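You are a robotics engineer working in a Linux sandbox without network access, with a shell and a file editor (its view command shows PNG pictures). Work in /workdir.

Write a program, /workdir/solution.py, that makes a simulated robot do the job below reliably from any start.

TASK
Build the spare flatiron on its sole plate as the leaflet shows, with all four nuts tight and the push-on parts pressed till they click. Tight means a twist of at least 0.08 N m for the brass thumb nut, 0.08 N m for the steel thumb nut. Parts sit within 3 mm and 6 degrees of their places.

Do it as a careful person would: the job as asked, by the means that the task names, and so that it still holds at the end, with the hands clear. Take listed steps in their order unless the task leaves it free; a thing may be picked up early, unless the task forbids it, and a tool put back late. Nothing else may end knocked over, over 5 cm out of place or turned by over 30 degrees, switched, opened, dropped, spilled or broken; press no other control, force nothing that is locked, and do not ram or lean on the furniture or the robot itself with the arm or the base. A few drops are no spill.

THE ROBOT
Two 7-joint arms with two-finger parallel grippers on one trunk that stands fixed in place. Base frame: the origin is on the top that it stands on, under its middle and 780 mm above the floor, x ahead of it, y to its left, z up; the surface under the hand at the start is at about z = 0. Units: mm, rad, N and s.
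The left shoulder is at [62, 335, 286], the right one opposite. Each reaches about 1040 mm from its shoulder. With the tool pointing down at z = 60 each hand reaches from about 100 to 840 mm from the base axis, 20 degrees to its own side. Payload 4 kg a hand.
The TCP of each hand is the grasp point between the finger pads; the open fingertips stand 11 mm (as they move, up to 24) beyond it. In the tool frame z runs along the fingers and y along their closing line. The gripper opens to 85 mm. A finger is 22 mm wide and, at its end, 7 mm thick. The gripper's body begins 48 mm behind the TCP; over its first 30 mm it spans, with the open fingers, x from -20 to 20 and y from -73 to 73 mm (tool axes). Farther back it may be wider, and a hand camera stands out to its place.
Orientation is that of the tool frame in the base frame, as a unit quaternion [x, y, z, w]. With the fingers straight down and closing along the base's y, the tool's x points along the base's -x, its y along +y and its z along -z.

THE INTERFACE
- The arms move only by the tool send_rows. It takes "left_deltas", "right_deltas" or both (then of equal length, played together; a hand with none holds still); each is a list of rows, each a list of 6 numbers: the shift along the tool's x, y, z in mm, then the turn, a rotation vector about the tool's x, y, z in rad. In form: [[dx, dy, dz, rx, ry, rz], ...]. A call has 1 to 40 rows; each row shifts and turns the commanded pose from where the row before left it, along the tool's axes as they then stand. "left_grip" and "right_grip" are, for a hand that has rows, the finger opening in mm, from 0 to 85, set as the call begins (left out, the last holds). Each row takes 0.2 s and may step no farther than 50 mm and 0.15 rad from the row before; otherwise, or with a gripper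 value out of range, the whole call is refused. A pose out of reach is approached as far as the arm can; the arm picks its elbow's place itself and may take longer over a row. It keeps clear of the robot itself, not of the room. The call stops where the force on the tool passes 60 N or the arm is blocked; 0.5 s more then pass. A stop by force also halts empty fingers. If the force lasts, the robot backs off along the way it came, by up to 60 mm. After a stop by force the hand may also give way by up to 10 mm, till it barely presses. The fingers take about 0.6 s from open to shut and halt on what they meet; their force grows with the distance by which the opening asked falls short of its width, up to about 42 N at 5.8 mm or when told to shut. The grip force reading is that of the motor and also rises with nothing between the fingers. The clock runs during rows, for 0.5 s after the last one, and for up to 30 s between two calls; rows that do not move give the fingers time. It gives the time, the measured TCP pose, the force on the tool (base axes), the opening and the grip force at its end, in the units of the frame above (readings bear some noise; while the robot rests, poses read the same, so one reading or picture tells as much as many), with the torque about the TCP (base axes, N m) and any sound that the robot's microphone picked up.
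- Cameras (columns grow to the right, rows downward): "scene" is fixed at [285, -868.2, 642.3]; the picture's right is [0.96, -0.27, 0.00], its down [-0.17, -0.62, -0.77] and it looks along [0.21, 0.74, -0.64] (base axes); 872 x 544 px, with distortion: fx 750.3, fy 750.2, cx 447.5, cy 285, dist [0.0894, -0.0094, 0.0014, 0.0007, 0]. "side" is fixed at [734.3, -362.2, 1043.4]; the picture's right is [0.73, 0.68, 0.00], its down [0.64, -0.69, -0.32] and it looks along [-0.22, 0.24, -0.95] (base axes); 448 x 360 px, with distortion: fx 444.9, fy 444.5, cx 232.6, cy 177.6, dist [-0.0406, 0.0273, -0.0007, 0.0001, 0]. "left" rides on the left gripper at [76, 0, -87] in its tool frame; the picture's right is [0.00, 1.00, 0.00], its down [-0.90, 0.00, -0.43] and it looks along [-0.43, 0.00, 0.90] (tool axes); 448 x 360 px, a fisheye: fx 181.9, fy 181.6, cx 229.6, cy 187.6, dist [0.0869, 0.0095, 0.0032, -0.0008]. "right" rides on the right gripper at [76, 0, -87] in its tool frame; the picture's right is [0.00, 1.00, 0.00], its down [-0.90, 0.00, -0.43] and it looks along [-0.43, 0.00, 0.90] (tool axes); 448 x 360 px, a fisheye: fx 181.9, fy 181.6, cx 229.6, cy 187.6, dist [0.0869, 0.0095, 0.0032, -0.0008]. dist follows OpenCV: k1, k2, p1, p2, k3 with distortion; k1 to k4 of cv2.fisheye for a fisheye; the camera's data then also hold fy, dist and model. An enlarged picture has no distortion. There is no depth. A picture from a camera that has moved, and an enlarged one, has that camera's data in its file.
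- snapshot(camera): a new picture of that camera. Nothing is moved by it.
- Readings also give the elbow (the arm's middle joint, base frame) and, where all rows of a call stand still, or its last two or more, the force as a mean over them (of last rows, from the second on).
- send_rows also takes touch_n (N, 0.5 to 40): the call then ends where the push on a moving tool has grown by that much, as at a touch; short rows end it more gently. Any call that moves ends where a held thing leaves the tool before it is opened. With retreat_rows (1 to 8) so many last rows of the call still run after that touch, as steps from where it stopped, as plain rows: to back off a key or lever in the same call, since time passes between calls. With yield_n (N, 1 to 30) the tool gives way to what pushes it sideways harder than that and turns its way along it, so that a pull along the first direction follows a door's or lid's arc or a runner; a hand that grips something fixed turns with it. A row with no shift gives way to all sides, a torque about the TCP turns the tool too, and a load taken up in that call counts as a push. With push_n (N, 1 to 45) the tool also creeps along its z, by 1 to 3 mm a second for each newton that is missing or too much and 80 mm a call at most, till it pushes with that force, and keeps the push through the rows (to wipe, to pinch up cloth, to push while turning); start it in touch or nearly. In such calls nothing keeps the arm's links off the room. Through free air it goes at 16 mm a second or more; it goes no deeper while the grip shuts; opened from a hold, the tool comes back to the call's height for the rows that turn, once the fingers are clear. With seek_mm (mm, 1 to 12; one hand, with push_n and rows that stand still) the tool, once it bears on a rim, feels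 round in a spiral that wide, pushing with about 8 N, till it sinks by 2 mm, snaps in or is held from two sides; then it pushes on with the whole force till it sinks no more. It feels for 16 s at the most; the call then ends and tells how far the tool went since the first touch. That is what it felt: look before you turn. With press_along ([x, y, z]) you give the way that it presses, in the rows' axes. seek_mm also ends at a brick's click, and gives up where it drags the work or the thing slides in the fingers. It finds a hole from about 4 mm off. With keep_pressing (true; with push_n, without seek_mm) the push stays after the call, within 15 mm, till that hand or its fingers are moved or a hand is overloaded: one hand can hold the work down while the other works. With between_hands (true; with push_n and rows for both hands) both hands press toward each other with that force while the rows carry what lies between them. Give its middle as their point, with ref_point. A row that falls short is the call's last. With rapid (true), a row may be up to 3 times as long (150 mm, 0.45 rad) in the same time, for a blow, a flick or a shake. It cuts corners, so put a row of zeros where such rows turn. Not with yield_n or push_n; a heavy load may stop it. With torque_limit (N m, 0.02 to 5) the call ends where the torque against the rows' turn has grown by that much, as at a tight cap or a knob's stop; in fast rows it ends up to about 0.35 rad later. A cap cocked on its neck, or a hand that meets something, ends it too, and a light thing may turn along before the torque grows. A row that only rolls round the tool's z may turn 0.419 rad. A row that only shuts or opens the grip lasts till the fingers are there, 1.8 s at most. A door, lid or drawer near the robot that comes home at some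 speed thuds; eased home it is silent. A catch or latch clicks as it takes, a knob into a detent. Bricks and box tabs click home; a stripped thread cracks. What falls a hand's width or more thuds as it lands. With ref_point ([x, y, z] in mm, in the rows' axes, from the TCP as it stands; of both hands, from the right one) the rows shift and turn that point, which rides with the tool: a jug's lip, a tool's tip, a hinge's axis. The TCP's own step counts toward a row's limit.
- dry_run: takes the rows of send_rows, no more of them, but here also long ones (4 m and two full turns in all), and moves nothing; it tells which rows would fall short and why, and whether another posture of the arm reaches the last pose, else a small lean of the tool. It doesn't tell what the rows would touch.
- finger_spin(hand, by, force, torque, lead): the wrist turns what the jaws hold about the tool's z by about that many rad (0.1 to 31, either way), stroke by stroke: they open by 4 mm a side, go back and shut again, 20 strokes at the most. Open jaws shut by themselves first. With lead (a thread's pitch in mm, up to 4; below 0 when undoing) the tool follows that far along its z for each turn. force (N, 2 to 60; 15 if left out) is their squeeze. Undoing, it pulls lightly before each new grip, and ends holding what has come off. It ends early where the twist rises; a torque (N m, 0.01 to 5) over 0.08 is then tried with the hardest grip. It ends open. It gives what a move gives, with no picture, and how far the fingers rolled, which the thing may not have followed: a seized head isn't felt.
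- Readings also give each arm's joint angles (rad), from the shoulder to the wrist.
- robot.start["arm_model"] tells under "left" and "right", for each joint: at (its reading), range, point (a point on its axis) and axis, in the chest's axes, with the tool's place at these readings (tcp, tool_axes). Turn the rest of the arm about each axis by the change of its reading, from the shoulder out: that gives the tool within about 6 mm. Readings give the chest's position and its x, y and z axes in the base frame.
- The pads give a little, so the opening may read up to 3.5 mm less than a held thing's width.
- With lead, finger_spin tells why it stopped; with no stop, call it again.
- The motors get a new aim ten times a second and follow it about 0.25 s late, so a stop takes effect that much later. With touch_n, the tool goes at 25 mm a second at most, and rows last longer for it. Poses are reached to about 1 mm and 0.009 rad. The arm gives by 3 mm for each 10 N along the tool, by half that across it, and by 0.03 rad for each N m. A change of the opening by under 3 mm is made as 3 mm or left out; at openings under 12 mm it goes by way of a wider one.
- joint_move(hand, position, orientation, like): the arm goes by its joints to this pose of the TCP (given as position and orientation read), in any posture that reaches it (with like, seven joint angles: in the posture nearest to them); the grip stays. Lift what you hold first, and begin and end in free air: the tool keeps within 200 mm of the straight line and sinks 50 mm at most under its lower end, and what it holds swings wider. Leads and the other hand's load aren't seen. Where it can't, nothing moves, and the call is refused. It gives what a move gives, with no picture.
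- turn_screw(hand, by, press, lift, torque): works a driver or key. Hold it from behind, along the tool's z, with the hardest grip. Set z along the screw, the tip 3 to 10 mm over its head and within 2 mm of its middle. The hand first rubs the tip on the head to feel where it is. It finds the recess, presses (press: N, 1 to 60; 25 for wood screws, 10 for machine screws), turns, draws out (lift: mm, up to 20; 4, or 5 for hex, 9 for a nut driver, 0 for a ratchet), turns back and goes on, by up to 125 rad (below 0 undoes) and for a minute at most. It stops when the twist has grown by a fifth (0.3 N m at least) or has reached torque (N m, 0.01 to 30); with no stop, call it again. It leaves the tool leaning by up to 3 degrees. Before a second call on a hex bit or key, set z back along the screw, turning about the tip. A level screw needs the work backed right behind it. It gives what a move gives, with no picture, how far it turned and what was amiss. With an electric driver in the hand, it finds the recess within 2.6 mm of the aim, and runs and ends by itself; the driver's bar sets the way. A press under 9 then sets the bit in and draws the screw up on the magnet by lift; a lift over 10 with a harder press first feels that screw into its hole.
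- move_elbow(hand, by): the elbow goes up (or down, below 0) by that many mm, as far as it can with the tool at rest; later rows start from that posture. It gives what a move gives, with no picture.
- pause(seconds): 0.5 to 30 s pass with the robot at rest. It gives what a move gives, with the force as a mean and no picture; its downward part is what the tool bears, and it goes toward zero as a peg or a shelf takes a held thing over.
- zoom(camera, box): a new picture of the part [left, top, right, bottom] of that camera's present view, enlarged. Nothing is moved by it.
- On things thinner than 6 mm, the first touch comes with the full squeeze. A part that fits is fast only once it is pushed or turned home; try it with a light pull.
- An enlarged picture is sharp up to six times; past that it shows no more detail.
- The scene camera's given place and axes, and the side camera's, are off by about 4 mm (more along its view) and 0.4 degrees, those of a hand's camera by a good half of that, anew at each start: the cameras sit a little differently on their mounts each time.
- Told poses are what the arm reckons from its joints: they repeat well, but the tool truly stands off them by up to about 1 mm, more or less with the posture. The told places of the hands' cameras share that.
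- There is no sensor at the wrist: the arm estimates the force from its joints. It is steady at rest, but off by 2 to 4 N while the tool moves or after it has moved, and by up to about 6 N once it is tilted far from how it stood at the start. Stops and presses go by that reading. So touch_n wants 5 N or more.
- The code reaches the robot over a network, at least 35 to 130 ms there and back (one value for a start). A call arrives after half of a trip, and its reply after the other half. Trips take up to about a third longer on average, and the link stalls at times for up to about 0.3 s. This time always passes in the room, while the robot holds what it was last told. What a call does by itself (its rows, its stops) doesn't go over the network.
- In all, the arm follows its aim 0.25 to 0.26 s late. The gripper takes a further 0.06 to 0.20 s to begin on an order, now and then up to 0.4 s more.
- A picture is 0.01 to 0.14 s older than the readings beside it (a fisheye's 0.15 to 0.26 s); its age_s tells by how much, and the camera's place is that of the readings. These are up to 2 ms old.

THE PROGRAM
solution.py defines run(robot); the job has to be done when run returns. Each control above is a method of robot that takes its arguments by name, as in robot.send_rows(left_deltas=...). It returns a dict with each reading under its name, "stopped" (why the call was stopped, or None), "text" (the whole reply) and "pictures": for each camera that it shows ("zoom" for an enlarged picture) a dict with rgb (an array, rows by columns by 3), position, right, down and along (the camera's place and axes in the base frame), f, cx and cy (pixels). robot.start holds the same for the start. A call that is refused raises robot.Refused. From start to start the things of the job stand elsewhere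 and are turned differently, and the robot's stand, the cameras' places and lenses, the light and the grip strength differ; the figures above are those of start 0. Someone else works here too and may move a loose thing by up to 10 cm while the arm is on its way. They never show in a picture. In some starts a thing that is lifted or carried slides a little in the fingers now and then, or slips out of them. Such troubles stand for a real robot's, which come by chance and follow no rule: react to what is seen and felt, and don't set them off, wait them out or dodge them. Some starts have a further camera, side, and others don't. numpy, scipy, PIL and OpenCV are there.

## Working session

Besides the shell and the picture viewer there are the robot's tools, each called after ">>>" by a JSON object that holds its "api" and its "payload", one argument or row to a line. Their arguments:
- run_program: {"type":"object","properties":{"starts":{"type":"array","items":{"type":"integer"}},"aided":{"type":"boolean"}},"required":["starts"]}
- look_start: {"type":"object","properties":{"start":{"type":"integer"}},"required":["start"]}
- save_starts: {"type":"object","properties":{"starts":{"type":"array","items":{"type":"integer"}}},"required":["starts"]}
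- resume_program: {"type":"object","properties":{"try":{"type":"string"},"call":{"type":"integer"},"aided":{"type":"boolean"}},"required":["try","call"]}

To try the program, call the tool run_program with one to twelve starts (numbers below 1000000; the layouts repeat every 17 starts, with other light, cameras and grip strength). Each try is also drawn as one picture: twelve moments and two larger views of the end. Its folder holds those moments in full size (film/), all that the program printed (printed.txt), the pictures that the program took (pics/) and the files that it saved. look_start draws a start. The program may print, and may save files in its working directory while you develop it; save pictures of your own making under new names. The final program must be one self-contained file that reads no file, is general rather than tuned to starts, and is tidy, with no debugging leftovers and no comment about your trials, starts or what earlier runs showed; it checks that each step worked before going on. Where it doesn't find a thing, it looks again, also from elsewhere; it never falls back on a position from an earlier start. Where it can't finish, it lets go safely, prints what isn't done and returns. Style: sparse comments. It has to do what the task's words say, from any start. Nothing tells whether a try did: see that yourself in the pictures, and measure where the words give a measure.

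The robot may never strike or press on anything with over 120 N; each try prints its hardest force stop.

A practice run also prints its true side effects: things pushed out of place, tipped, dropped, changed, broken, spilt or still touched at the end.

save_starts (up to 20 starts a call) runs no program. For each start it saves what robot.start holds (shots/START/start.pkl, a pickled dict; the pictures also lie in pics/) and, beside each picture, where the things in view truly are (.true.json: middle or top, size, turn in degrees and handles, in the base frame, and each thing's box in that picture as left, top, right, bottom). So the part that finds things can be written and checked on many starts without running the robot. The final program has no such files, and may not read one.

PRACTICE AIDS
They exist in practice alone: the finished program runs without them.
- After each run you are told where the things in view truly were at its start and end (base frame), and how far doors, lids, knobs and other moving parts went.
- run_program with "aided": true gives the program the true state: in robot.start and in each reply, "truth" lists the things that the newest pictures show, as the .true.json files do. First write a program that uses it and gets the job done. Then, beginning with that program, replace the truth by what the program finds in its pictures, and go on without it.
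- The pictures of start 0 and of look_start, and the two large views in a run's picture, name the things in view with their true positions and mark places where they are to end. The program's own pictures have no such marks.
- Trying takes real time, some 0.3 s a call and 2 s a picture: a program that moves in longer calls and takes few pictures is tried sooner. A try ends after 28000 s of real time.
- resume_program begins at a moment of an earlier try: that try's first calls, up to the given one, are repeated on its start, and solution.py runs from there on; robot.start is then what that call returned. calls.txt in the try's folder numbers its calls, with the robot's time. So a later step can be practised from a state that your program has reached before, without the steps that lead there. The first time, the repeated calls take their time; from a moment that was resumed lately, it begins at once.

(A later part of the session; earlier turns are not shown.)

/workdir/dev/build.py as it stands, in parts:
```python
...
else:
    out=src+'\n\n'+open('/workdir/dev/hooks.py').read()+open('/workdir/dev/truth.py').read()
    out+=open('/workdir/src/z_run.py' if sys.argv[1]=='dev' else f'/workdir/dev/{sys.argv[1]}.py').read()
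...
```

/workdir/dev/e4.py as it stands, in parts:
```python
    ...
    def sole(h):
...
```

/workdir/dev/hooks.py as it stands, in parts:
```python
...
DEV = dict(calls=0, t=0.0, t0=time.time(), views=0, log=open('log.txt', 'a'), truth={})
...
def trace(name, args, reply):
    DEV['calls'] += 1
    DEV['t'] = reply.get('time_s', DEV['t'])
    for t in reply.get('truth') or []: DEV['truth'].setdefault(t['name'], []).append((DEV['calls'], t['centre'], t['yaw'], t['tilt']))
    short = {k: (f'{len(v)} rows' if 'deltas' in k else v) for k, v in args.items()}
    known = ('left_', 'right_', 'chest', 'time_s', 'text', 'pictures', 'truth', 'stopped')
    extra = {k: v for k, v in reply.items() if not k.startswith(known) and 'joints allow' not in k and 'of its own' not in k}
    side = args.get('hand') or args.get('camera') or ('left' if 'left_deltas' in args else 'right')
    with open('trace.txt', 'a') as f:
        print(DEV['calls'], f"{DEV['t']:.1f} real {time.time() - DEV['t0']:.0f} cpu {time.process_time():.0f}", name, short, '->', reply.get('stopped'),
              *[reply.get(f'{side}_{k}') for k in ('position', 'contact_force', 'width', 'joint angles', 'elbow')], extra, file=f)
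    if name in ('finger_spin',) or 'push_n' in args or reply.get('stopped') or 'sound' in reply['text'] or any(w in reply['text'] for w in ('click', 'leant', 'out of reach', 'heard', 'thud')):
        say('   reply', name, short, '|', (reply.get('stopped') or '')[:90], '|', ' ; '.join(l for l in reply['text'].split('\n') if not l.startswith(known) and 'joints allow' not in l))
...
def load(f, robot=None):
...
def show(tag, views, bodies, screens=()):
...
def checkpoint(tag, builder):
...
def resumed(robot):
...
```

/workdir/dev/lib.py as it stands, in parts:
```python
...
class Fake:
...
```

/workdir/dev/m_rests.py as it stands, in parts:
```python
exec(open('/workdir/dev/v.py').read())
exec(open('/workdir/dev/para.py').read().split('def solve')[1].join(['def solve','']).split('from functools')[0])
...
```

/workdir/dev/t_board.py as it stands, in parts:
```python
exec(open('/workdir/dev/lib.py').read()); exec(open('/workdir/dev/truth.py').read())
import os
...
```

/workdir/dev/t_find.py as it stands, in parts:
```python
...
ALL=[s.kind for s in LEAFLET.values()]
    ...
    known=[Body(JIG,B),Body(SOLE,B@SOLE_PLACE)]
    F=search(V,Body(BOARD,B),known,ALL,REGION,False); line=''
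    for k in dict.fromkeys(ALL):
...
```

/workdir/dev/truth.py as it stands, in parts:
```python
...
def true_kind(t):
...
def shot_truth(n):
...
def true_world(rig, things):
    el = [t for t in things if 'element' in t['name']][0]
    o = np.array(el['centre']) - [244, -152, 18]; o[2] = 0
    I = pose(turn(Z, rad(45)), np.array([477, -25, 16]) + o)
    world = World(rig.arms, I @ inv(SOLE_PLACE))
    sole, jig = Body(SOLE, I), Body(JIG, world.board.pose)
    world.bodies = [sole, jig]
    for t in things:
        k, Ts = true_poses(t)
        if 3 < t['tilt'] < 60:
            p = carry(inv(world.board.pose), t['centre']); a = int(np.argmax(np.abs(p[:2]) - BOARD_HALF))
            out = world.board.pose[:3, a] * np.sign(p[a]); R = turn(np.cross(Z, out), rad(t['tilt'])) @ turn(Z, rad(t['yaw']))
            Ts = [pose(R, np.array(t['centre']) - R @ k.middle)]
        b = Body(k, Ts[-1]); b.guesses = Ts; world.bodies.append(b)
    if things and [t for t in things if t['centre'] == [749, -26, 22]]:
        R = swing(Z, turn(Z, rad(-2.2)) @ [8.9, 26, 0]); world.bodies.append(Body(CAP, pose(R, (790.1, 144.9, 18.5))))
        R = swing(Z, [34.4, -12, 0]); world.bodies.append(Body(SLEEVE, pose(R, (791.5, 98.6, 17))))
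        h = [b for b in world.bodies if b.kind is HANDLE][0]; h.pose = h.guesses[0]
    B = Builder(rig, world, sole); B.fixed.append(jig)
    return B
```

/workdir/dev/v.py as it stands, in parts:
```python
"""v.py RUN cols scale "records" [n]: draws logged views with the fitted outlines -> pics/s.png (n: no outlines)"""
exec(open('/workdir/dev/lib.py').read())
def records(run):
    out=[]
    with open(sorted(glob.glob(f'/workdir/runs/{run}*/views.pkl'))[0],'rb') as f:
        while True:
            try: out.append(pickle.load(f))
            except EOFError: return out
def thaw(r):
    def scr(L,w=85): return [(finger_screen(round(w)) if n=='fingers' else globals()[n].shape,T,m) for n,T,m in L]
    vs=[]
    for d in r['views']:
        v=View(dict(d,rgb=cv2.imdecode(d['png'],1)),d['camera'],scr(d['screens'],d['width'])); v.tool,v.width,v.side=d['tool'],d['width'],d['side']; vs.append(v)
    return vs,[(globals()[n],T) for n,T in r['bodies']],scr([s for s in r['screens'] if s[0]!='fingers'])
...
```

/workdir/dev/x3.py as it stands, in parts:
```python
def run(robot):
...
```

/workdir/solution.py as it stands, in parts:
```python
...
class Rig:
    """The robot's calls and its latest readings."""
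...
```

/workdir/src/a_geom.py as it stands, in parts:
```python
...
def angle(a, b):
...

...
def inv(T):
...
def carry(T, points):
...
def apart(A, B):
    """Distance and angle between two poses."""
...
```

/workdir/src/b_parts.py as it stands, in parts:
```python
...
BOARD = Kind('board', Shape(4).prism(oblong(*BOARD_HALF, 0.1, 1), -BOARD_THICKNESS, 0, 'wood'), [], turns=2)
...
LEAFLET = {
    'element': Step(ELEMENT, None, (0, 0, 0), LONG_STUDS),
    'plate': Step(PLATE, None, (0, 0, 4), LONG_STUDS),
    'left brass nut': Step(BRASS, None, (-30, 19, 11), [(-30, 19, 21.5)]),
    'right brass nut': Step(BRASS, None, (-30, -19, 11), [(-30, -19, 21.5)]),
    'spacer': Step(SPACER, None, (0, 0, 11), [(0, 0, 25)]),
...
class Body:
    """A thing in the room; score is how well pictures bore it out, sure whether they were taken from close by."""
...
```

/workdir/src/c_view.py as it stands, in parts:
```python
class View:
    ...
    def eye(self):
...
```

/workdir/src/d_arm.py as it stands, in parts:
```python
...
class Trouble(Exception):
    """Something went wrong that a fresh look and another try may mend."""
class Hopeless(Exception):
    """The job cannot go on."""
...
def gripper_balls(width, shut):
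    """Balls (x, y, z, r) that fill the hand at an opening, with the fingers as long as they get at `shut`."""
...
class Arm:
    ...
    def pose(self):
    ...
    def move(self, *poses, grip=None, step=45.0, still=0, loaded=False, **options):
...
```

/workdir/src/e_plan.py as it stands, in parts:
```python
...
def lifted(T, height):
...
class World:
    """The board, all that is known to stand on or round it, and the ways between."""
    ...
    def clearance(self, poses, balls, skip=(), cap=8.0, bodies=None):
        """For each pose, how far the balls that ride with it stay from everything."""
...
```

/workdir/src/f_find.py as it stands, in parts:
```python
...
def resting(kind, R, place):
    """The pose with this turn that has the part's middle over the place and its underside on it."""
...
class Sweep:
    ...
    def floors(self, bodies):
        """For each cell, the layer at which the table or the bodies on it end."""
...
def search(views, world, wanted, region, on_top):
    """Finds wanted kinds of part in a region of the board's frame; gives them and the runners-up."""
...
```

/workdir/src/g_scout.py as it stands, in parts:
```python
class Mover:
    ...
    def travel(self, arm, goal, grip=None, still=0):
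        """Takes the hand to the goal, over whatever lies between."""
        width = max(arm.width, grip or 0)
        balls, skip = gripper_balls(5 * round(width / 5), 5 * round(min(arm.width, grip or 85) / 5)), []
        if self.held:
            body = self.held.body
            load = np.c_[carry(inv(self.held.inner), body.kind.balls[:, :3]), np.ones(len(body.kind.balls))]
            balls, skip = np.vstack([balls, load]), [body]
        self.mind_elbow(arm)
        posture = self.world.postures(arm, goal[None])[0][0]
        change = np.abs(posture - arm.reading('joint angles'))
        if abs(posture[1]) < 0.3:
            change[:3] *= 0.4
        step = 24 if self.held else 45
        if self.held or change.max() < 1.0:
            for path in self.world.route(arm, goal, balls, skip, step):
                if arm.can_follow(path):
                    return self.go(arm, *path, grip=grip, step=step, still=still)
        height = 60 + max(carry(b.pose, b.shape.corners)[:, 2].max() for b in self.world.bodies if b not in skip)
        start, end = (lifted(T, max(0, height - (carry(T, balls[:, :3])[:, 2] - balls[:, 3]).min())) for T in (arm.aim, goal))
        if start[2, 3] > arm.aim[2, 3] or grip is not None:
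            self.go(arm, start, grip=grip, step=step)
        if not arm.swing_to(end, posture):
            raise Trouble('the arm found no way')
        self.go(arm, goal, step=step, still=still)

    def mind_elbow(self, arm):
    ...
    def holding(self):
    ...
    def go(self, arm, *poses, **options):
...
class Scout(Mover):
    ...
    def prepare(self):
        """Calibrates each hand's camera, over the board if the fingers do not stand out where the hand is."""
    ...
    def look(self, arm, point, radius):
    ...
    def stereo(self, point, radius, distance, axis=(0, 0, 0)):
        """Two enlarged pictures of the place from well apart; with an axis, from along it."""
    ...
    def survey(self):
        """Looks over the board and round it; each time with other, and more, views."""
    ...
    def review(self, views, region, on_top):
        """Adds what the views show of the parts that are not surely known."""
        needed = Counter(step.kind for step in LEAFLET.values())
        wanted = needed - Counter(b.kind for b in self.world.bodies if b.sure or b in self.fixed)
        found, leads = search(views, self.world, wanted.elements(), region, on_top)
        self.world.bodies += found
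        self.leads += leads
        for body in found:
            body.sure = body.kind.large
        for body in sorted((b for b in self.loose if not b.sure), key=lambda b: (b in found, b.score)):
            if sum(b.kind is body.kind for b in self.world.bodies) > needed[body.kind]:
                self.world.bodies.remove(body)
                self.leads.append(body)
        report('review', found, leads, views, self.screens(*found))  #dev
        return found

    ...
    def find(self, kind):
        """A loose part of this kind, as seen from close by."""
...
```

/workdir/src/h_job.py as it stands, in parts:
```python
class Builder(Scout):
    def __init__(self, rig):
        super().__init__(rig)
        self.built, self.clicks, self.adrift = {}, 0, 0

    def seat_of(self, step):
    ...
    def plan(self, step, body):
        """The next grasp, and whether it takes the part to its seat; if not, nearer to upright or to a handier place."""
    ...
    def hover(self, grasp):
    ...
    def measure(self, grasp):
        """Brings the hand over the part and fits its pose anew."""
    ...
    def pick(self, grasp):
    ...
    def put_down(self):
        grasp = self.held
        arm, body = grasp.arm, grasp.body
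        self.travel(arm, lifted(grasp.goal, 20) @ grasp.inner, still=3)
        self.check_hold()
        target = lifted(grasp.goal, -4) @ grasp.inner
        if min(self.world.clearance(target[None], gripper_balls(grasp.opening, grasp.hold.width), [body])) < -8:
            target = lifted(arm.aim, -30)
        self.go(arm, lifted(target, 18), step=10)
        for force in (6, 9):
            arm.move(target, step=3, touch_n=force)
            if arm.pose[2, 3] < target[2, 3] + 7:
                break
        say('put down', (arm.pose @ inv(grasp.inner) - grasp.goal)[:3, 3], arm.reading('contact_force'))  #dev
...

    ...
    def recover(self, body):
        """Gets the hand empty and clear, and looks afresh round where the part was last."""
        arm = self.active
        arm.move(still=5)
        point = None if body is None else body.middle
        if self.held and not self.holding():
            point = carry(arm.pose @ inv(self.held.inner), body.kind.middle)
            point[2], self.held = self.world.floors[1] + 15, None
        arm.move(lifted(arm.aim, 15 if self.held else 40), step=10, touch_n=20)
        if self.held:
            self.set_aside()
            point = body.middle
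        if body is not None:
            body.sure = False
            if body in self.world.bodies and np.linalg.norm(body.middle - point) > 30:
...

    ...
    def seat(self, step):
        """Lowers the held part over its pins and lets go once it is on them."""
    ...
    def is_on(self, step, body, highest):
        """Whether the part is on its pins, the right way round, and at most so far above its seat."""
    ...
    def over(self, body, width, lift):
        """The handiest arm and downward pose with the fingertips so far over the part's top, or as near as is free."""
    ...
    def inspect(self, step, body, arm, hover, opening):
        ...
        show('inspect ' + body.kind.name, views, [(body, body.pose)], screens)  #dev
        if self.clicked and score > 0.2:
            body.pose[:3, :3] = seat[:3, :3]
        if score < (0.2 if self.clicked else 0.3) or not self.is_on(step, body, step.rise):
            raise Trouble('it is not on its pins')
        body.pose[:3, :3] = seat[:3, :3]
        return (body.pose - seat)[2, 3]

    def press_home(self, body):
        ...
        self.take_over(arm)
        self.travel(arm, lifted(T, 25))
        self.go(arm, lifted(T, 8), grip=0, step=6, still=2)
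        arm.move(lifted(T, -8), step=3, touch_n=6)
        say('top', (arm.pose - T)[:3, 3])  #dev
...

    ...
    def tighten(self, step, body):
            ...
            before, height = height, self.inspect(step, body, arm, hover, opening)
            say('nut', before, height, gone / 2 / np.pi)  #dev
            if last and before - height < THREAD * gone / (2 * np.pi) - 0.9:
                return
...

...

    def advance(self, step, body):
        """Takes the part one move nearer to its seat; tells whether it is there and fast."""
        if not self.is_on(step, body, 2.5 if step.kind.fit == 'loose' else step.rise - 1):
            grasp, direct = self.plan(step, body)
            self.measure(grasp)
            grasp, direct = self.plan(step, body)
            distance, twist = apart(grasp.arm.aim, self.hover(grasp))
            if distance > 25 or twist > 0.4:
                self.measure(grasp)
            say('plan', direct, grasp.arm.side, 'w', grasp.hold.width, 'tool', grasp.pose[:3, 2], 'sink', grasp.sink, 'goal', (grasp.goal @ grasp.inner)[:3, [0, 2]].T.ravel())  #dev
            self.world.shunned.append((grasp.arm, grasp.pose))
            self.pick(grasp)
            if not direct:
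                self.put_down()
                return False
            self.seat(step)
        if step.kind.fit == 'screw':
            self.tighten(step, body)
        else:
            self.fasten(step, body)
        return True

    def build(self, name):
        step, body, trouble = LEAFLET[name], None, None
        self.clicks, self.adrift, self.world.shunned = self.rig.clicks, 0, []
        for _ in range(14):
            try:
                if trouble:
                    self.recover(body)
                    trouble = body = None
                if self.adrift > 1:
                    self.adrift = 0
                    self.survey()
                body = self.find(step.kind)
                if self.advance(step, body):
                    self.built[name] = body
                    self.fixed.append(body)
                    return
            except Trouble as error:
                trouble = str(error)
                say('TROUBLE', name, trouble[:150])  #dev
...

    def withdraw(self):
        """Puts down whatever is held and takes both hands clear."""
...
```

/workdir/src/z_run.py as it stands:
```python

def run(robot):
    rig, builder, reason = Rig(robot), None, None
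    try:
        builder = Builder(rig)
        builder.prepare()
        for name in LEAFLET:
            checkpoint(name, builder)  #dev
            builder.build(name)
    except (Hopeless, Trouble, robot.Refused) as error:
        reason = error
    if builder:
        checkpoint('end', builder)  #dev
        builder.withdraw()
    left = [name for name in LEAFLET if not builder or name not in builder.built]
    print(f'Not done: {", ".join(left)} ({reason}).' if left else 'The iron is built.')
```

```bash
cd /workdir && python3 - <<'EOF'
def sub(f,a,b,n=1):
    s=open(f).read(); assert s.count(a)>=1,(f,a); open(f,'w').write(s.replace(a,b) if n==0 else s.replace(a,b,n))
f='src/g_scout.py'
sub(f,'''        self.mind_elbow(arm)
        posture =''','''        if grip is not None and abs(grip - arm.width) > 3:
            raised = np.array([lifted(arm.aim, h) for h in range(0, 150, 10)])
            k = np.argmax(self.world.clearance(raised, balls) > 4)
            if k:
                self.go(arm, raised[k], step=20)
        self.mind_elbow(arm)
        posture =''')
sub(f,'''        for body in sorted((b for b in self.loose if not b.sure), key=lambda b: (b in found, b.score)):
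            if sum(b.kind is body.kind for b in self.world.bodies) > needed[body.kind]:
                self.world.bodies.remove(body)
                self.leads.append(body)
''','')
f='src/h_job.py'
sub(f,"self.built, self.clicks, self.adrift = {}, 0, 0","self.built, self.clicks, self.adrift, self.threaded, self.tried = {}, 0, 0, False, []")
sub(f,'''        if min(self.world.clearance(target[None], gripper_balls(grasp.opening, grasp.hold.width), [body])) < -8:
            target = lifted(arm.aim, -30)
''','')
sub(f,'''        arm = self.active
        arm.move(still=5)
        point = None if body is None else body.middle
        if self.held and not self.holding():
            point = carry(arm.pose @ inv(self.held.inner), body.kind.middle)
            point[2], self.held = self.world.floors[1] + 15, None
        arm.move(lifted(arm.aim, 15 if self.held else 40), step=10, touch_n=20)
        if self.held:
''','''        arm, point = self.active or self.rig.arms[0], body and body.middle
        arm.move(grip=None if self.held else arm.width + 8, still=5)
        if self.held and not self.holding():
            point = carry(arm.pose @ inv(self.held.inner), body.kind.middle)
            point[2], self.held = self.world.floors[1] + 15, None
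        arm.move(lifted(arm.aim, 15 if self.held else 40), step=10, touch_n=20)
        if self.held:
''')
sub(f,"        if body is not None:\n            body.sure = False","        if body:\n            body.sure = False")
sub(f,'''        if self.clicked and score > 0.2:
            body.pose[:3, :3] = seat[:3, :3]
        if score < (0.2 if self.clicked else 0.3) or not self.is_on(step, body, step.rise):
            raise Trouble('it is not on its pins')
        body.pose[:3, :3] = seat[:3, :3]
''','''        seen = score > 0.3 and self.is_on(step, body, step.rise)
        if not seen and not self.clicked:
            raise Trouble('it is not on its pins')
        body.pose = pose(seat[:3, :3], (body.pose if seen else seat)[:3, 3])
''')
sub(f,'''        self.travel(arm, lifted(T, 25))
        self.go(arm, lifted(T, 8), grip=0, step=6, still=2)
''','''        self.travel(arm, lifted(T, 45), grip=0, still=3)
        self.go(arm, lifted(T, 8), step=10, still=2)
''')
sub(f,'''            say('nut', before, height, gone / 2 / np.pi)  #dev
''','''            self.threaded = height < 4
            say('nut', before, height, gone / 2 / np.pi)  #dev
''')
s=open(f).read()
a,b=s.index('    def advance('),s.index('    def withdraw(')
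s=s[:a]+'''    def advance(self, step, body):
        """Takes the part one move nearer to its seat; tells whether it is on its pins."""
        if self.is_on(step, body, 2.5 if step.kind.fit == 'loose' else step.rise - 1):
            return True
        for again in (False, True):
            grasp, direct = self.plan(step, body)
            self.tried = [(grasp.arm, grasp.pose)]
            distance, twist = apart(grasp.arm.aim, self.hover(grasp))
            if not again or distance > 25 or twist > 0.4:
                self.measure(grasp)
        say('plan', direct, grasp.arm.side, 'w', grasp.hold.width, 'tool', grasp.pose[:3, 2], 'sink', grasp.sink, 'goal', (grasp.goal @ grasp.inner)[:3, [0, 2]].T.ravel())  #dev
        self.pick(grasp)
        if direct:
            self.seat(step)
        else:
            self.put_down()
        return direct

    def build(self, name):
        step, body, trouble = LEAFLET[name], None, None
        self.clicks, self.adrift, self.threaded, self.world.shunned = self.rig.clicks, 0, False, []
        for _ in range(14):
            fast = self.clicked or self.threaded
            try:
                if trouble:
                    self.recover(None if fast else body)
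                    trouble = None
                if self.adrift > 1:
                    self.adrift = 0
                    self.survey()
                if not fast:
                    body = None
                    body = self.find(step.kind)
                if fast or self.advance(step, body):
                    (self.tighten if step.kind.fit == 'screw' else self.fasten)(step, body)
                    self.built[name] = body
                    self.fixed.append(body)
                    return
            except Trouble as error:
                trouble, self.world.shunned, self.tried = str(error), self.world.shunned + self.tried, []
                say('TROUBLE', name, trouble[:150])  #dev
        raise Hopeless(trouble or 'it cannot be brought upright')

'''+s[b:]
open(f,'w').write(s)
f='dev/hooks.py'
sub(f,"    for t in reply.get('truth') or []: DEV['truth']","    if reply.get('truth'): DEV['seen'] = [t for t in DEV.get('seen', []) if all(t['name'] != u['name'] or 'nut' in t['name'] and np.linalg.norm(np.subtract(t['centre'], u['centre'])) > 8 for u in reply['truth'])] + reply['truth']\n    for t in reply.get('truth') or []: DEV['truth']")
sub(f,"    if name in ('finger_spin',) or 'push_n' in args or reply.get('stopped') or","    if name in ('finger_spin',) or 'push_n' in args or reply.get('stopped') and 'as much as was' not in reply['stopped'] or")
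open(f,'a').write('''def report(tag, found, leads, views, screens):
    line = ''
    for b in found:
        ts = [t for t in DEV.get('seen', []) if true_kind(t) is b.kind]
        t = min(ts, key=lambda t: np.linalg.norm(t['centre'] - b.middle)) if ts else None
        d = np.linalg.norm(t['centre'] - b.middle) if t else 0
        line += f" {b.kind.name.replace(' ', '_')}:{b.score * 100:.0f}/t{np.degrees(b.tilt):.0f}" + (f"!FAR{d:.0f}" if d > 3 else f"!T{t['tilt']}" if t and min(abs(np.degrees(b.tilt) - t['tilt']), abs(180 - np.degrees(b.tilt) - t['tilt'])) > 8 else '')
    say(tag, len(views), line, '| leads', *[f"{b.kind.name.split()[0]}:{b.score * 100:.0f}" for b in leads if len(views) < 3 or b.kind not in [f.kind for f in found]])
    search.options = []
    show(tag, views, [(b, b.pose) for b in found], screens)
def nut_truth(B, arm, body, last):
    if last and DEV.get('seen'):
        arm.look(body.middle, 20)
        t = min(DEV['seen'], key=lambda t: np.linalg.norm(t['centre'] - body.middle))
        say('  nut truth', t['centre'][2], t['yaw'])
''')
open('dev/x5.py','w').write('''def run(robot):
    B = resumed(robot)
    if B is None:
        DEV['seen'] = robot.start.get('truth') or []
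        B = Builder(Rig(robot)); B.prepare()
    fails = 0
    for name in list(LEAFLET):
        if name in B.built: continue
        checkpoint(name, B)
        try: B.build(name)
        except Exception as e:
            say('FAILED', name, traceback.format_exc()); print('FAILED', name, repr(e)[:80]); fails += 1
            if fails > 1: break
            try: B.withdraw()
            except Exception: break
    checkpoint('end', B)
    show('end', B.stereo(carry(B.sole.pose, (0, 0, 90)), 110, 170), [])
    B.withdraw()
    print(len(B.built), 'built')
''')
f='dev/v.py'
sub(f,"v.tool,v.width,v.side=d['tool'],d['width'],d['side'];","v.tool,v.width,v.side=d['tool'],d['width'],d['side']; v.gains=d.get('gains'); v.subject=d.get('subject') if d.get('subject') is not None else v.eye-v.camera[:3,2]*v.eye[2]/v.camera[2,2];")
sub(f,"sorted(glob.glob(f'/workdir/runs/{run}*/views.pkl'))[0]","sorted(glob.glob(f'/workdir/runs/{run}/views.pkl')or glob.glob(f'/workdir/runs/{run}*/views.pkl'))[0]")
f='dev/truth.py'
s=open(f).read()
s=s.replace("""    B = Builder(rig, world, sole); B.fixed.append(jig)
""","""    B = Builder(rig); B.world, B.sole, B.fixed = world, sole, [sole, jig]
""")
open(f,'w').write(s)
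f='dev/t_find.py'
sub(f,"F=search(V,Body(BOARD,B),known,ALL,REGION,False); line=''","W=World([],B); W.bodies=known; F,leads=search(V,W,ALL,np.array([[-440,-225],[440,180]]),False); line=f' leads {len(leads)}'")
open('dev/lib.py','a').write('def report(*a): pass\n')
EOF
cat > dev/t_plan.py <<'EOF'
exec(open('/workdir/dev/lib.py').read()); exec(open('/workdir/dev/truth.py').read())
say=lambda *a:None
for n in map(int,sys.argv[1:]):
    rig=Rig(Fake(n)); B=true_world(rig,shot_truth(n)); print('layout',n)
    try:
        for k,T in pickle.load(open(f'/tmp/found{n}.pkl','rb')):
            if k in('CAP','SLEEVE') and n: B.world.bodies.append(Body(globals()[k],T))
    except FileNotFoundError: pass
    for name,step in LEAFLET.items():
        bs=[b for b in B.loose if b.kind is step.kind]
        if not bs: continue
        body=bs[0]; line=f'  {name:16s}'; plain=True
        for k in range(4):
            t=time.time()
            try: g,direct=B.plan(step,body)
            except Trouble: line+=' NO GRASP'; plain=False; break
            G=g.goal@g.inner; dt=time.time()-t; plain&=direct and angle(G[:3,2],-Z)<.1
            line+=f" | {'seat' if direct else 'move'} {g.arm.side[0]} w{g.hold.width:.0f} {np.degrees(angle(g.pose[:3,2],-Z)):.0f}->{np.degrees(angle(G[:3,2],-Z)):.0f} {dt:.1f}s"
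            B.active=g.arm; g.arm.aim=G
            if direct: break
            body.pose=resting(body.kind,g.goal[:3,:3],np.r_[carry(g.goal,body.kind.middle)[:2],9])
        body.pose=B.seat_of(step); B.built[name]=body; B.fixed.append(body)
        a,T=B.over(body,50,20); a2,T2=B.over(body,0,0)
        c=B.world.clearance(T[None],gripper_balls(50,50))[0],B.world.clearance(T2[None],gripper_balls(0,0),[body])[0]
        if not plain or n==0: print(line,*(['over',a.side,round(T[2,3]),np.round(c,1)] if n==0 else []))
EOF
export OMP_NUM_THREADS=1 OPENBLAS_NUM_THREADS=1; (python3 dev/t_plan.py 0 2 4 5 > /tmp/f1.txt 2>&1 &  python3 dev/t_find.py 0 7 14 > /tmp/f2.txt 2>&1; wait); cat /tmp/f1.txt /tmp/f2.txt
```

```text
layout 0
  element          | seat l w56 0->0 0.1s over left 61 [ 8.  -2.9]
  plate            | seat l w56 0->0 0.0s over left 68 [ 8.  -2.9]
  left brass nut   | move r w16 12->12 0.3s | move r w16 33->57 0.1s | seat r w16 0->0 0.2s over right 78 [ 8.  -0.5]
  right brass nut  | seat r w16 0->0 0.2s over right 78 [ 8.  -0.5]
  spacer           | seat r w14 0->0 0.2s over right 76 [ 8.  -2.9]
  thermostat       | seat r w18 0->0 0.0s over right 94 [8. 8.]
  spindle          | move r w12 12->12 0.3s | seat r w12 12->78 0.1s over right 117 [8. 8.]
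  block            | seat l w42 0->0 0.0s over left 76 [8.  7.9]
  fuse             | seat r w12 0->0 0.2s over right 83 [8.  7.3]
  cover            | seat l w58 0->0 0.0s over left 97 [ 8. -6.]
  deck             | seat l w58 0->0 0.0s over left 106 [ 8. -4.]
  front steel nut  | seat r w17 0->0 0.1s over right 118 [8.  1.4]
  rear steel nut   | seat r w17 0->0 0.1s over right 118 [8.  1.4]
  knob             | seat r w36 0->0 0.2s over right 122 [8. 5.]
  handle           | move r w26 39->52 0.1s | seat r w24 0->0 0.0s over right 170 [8. 8.]
  bulb             | seat r w12 0->90 0.1s over right 191 [8. 8.]
  sleeve           | move r w16 56->51 0.3s | seat r w16 12->83 0.1s over right 208 [8. 8.]
  cap              | move r w19 45->45 0.4s | seat r w19 0->90 0.2s over right 195 [8.  4.5]
layout 2
  right brass nut  | move r w16 0->0 0.2s | move r w16 33->57 0.1s | seat r w16 0->0 0.2s
  spindle          | seat r w12 12->78 0.1s
  rear steel nut   | move r w17 0->0 0.5s | move r w17 39->51 0.1s | seat r w17 0->0 0.2s
  handle           | move r w20 23->23 0.3s | move r w26 39->52 0.1s | seat r w24 0->0 0.0s
  bulb             | seat r w12 0->90 0.1s
  sleeve           | seat r w16 12->86 0.1s
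  cap              | seat r w19 12->78 0.1s
layout 4
  spindle          | seat r w12 12->78 0.1s
  handle           | move r w20 33->33 0.3s | move r w26 39->52 0.1s | seat r w24 0->0 0.0s
  bulb             | seat r w12 0->90 0.1s
  sleeve           | seat r w16 12->83 0.1s
  cap              | seat r w19 0->90 0.1s
layout 5
  left brass nut   | move r w16 39->39 0.6s | seat r w16 0->0 0.2s
  spindle          | seat r w12 19->65 0.1s
  block            | move r w16 40->50 0.1s | seat r w42 0->0 0.0s
  handle           | move r w26 39->52 0.1s | seat r w24 0->0 0.0s
  bulb             | seat r w12 0->90 0.1s
  sleeve           | move r w16 0->0 0.3s | seat r w16 12->83 0.1s
  cap              | move r w19 45->45 0.3s | seat r w19 0->90 0.2s
0 30s  leads 26 elem 63(19) plat 61(19) nut 63 !MISSING(33) spac 53(28) ther 49!FAR10(19) spin 54(22) bloc 56(32) fuse 47(17) cove 56(27) deck 68(27) nut 54 50(33) knob 56!T180/0(24) hand 55(13) bulb 47!T9/90(44) slee 40(28) cap 61(24)
7 28s  leads 21 elem 76(17) plat 67(21) nut 71 69(25) spac 71!T180/0(30) ther 57(18) spin 54(27) bloc 64(38) fuse 52(18) cove 64(30) deck 75(29) nut 54 !MISSING(40) knob 59(26) hand 65(15) bulb 40!FAR328(44) slee 47(29) cap 62(22)
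14 27s  leads 18 elem 72(19) plat 65(21) nut 62 !MISSING(28) spac 65!T180/0(33) ther 57(12) spin 52(24) bloc 64(36) fuse 43(16) cove 60(26) deck 72(30) nut 60 53(35) knob 56!T180/0(28) hand 64(21) bulb 45!T0/88(48) slee !MISSING(32) cap 63(31)
```

```bash
cd /workdir && wc -l src/* dev/*.py && ls runs
```

```text
   220 src/a_geom.py
   209 src/b_parts.py
   151 src/c_view.py
   260 src/d_arm.py
   225 src/e_plan.py
   302 src/f_find.py
   223 src/g_scout.py
   442 src/h_job.py
    17 src/z_run.py
    58 dev/base.py
    11 dev/build.py
    13 dev/crop.py
     6 dev/data.py
    14 dev/e1.py
    35 dev/e2.py
    21 dev/e3.py
    49 dev/e4.py
    48 dev/e5.py
    71 dev/hooks.py
    13 dev/lib.py
    20 dev/m_board.py
    49 dev/m_cover.py
    31 dev/m_deck.py
    37 dev/m_finger.py
    26 dev/m_handle.py
    38 dev/m_handle2.py
    24 dev/m_plate.py
    11 dev/m_rests.py
    49 dev/m_small.py
    40 dev/m_small2.py
    30 dev/m_sole.py
    43 dev/m_sole2.py
    17 dev/ortho.py
    83 dev/para.py
    14 dev/sheet.py
    10 dev/show.py
    10 dev/t_board.py
    20 dev/t_find.py
    25 dev/t_plan.py
    38 dev/truth.py
    25 dev/v.py
    23 dev/x1.py
    20 dev/x2.py
    11 dev/x3.py
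    16 dev/x4.py
    19 dev/x5.py
  3117 total
001_start0
003_start16
004_start0
005_start0
006_start1
006_start10
006_start13
007_start0
007_start10
008_start0
009_start0
010_start0
011_start0
012_start0
013_start0
014_start0
015_start0
015_start1
016_start0
017_start0
018_start0
018_start10
018_start11
018_start13
018_start14
018_start15
018_start2
018_start4
018_start5
018_start6
018_start7
018_start8
019_start0
```

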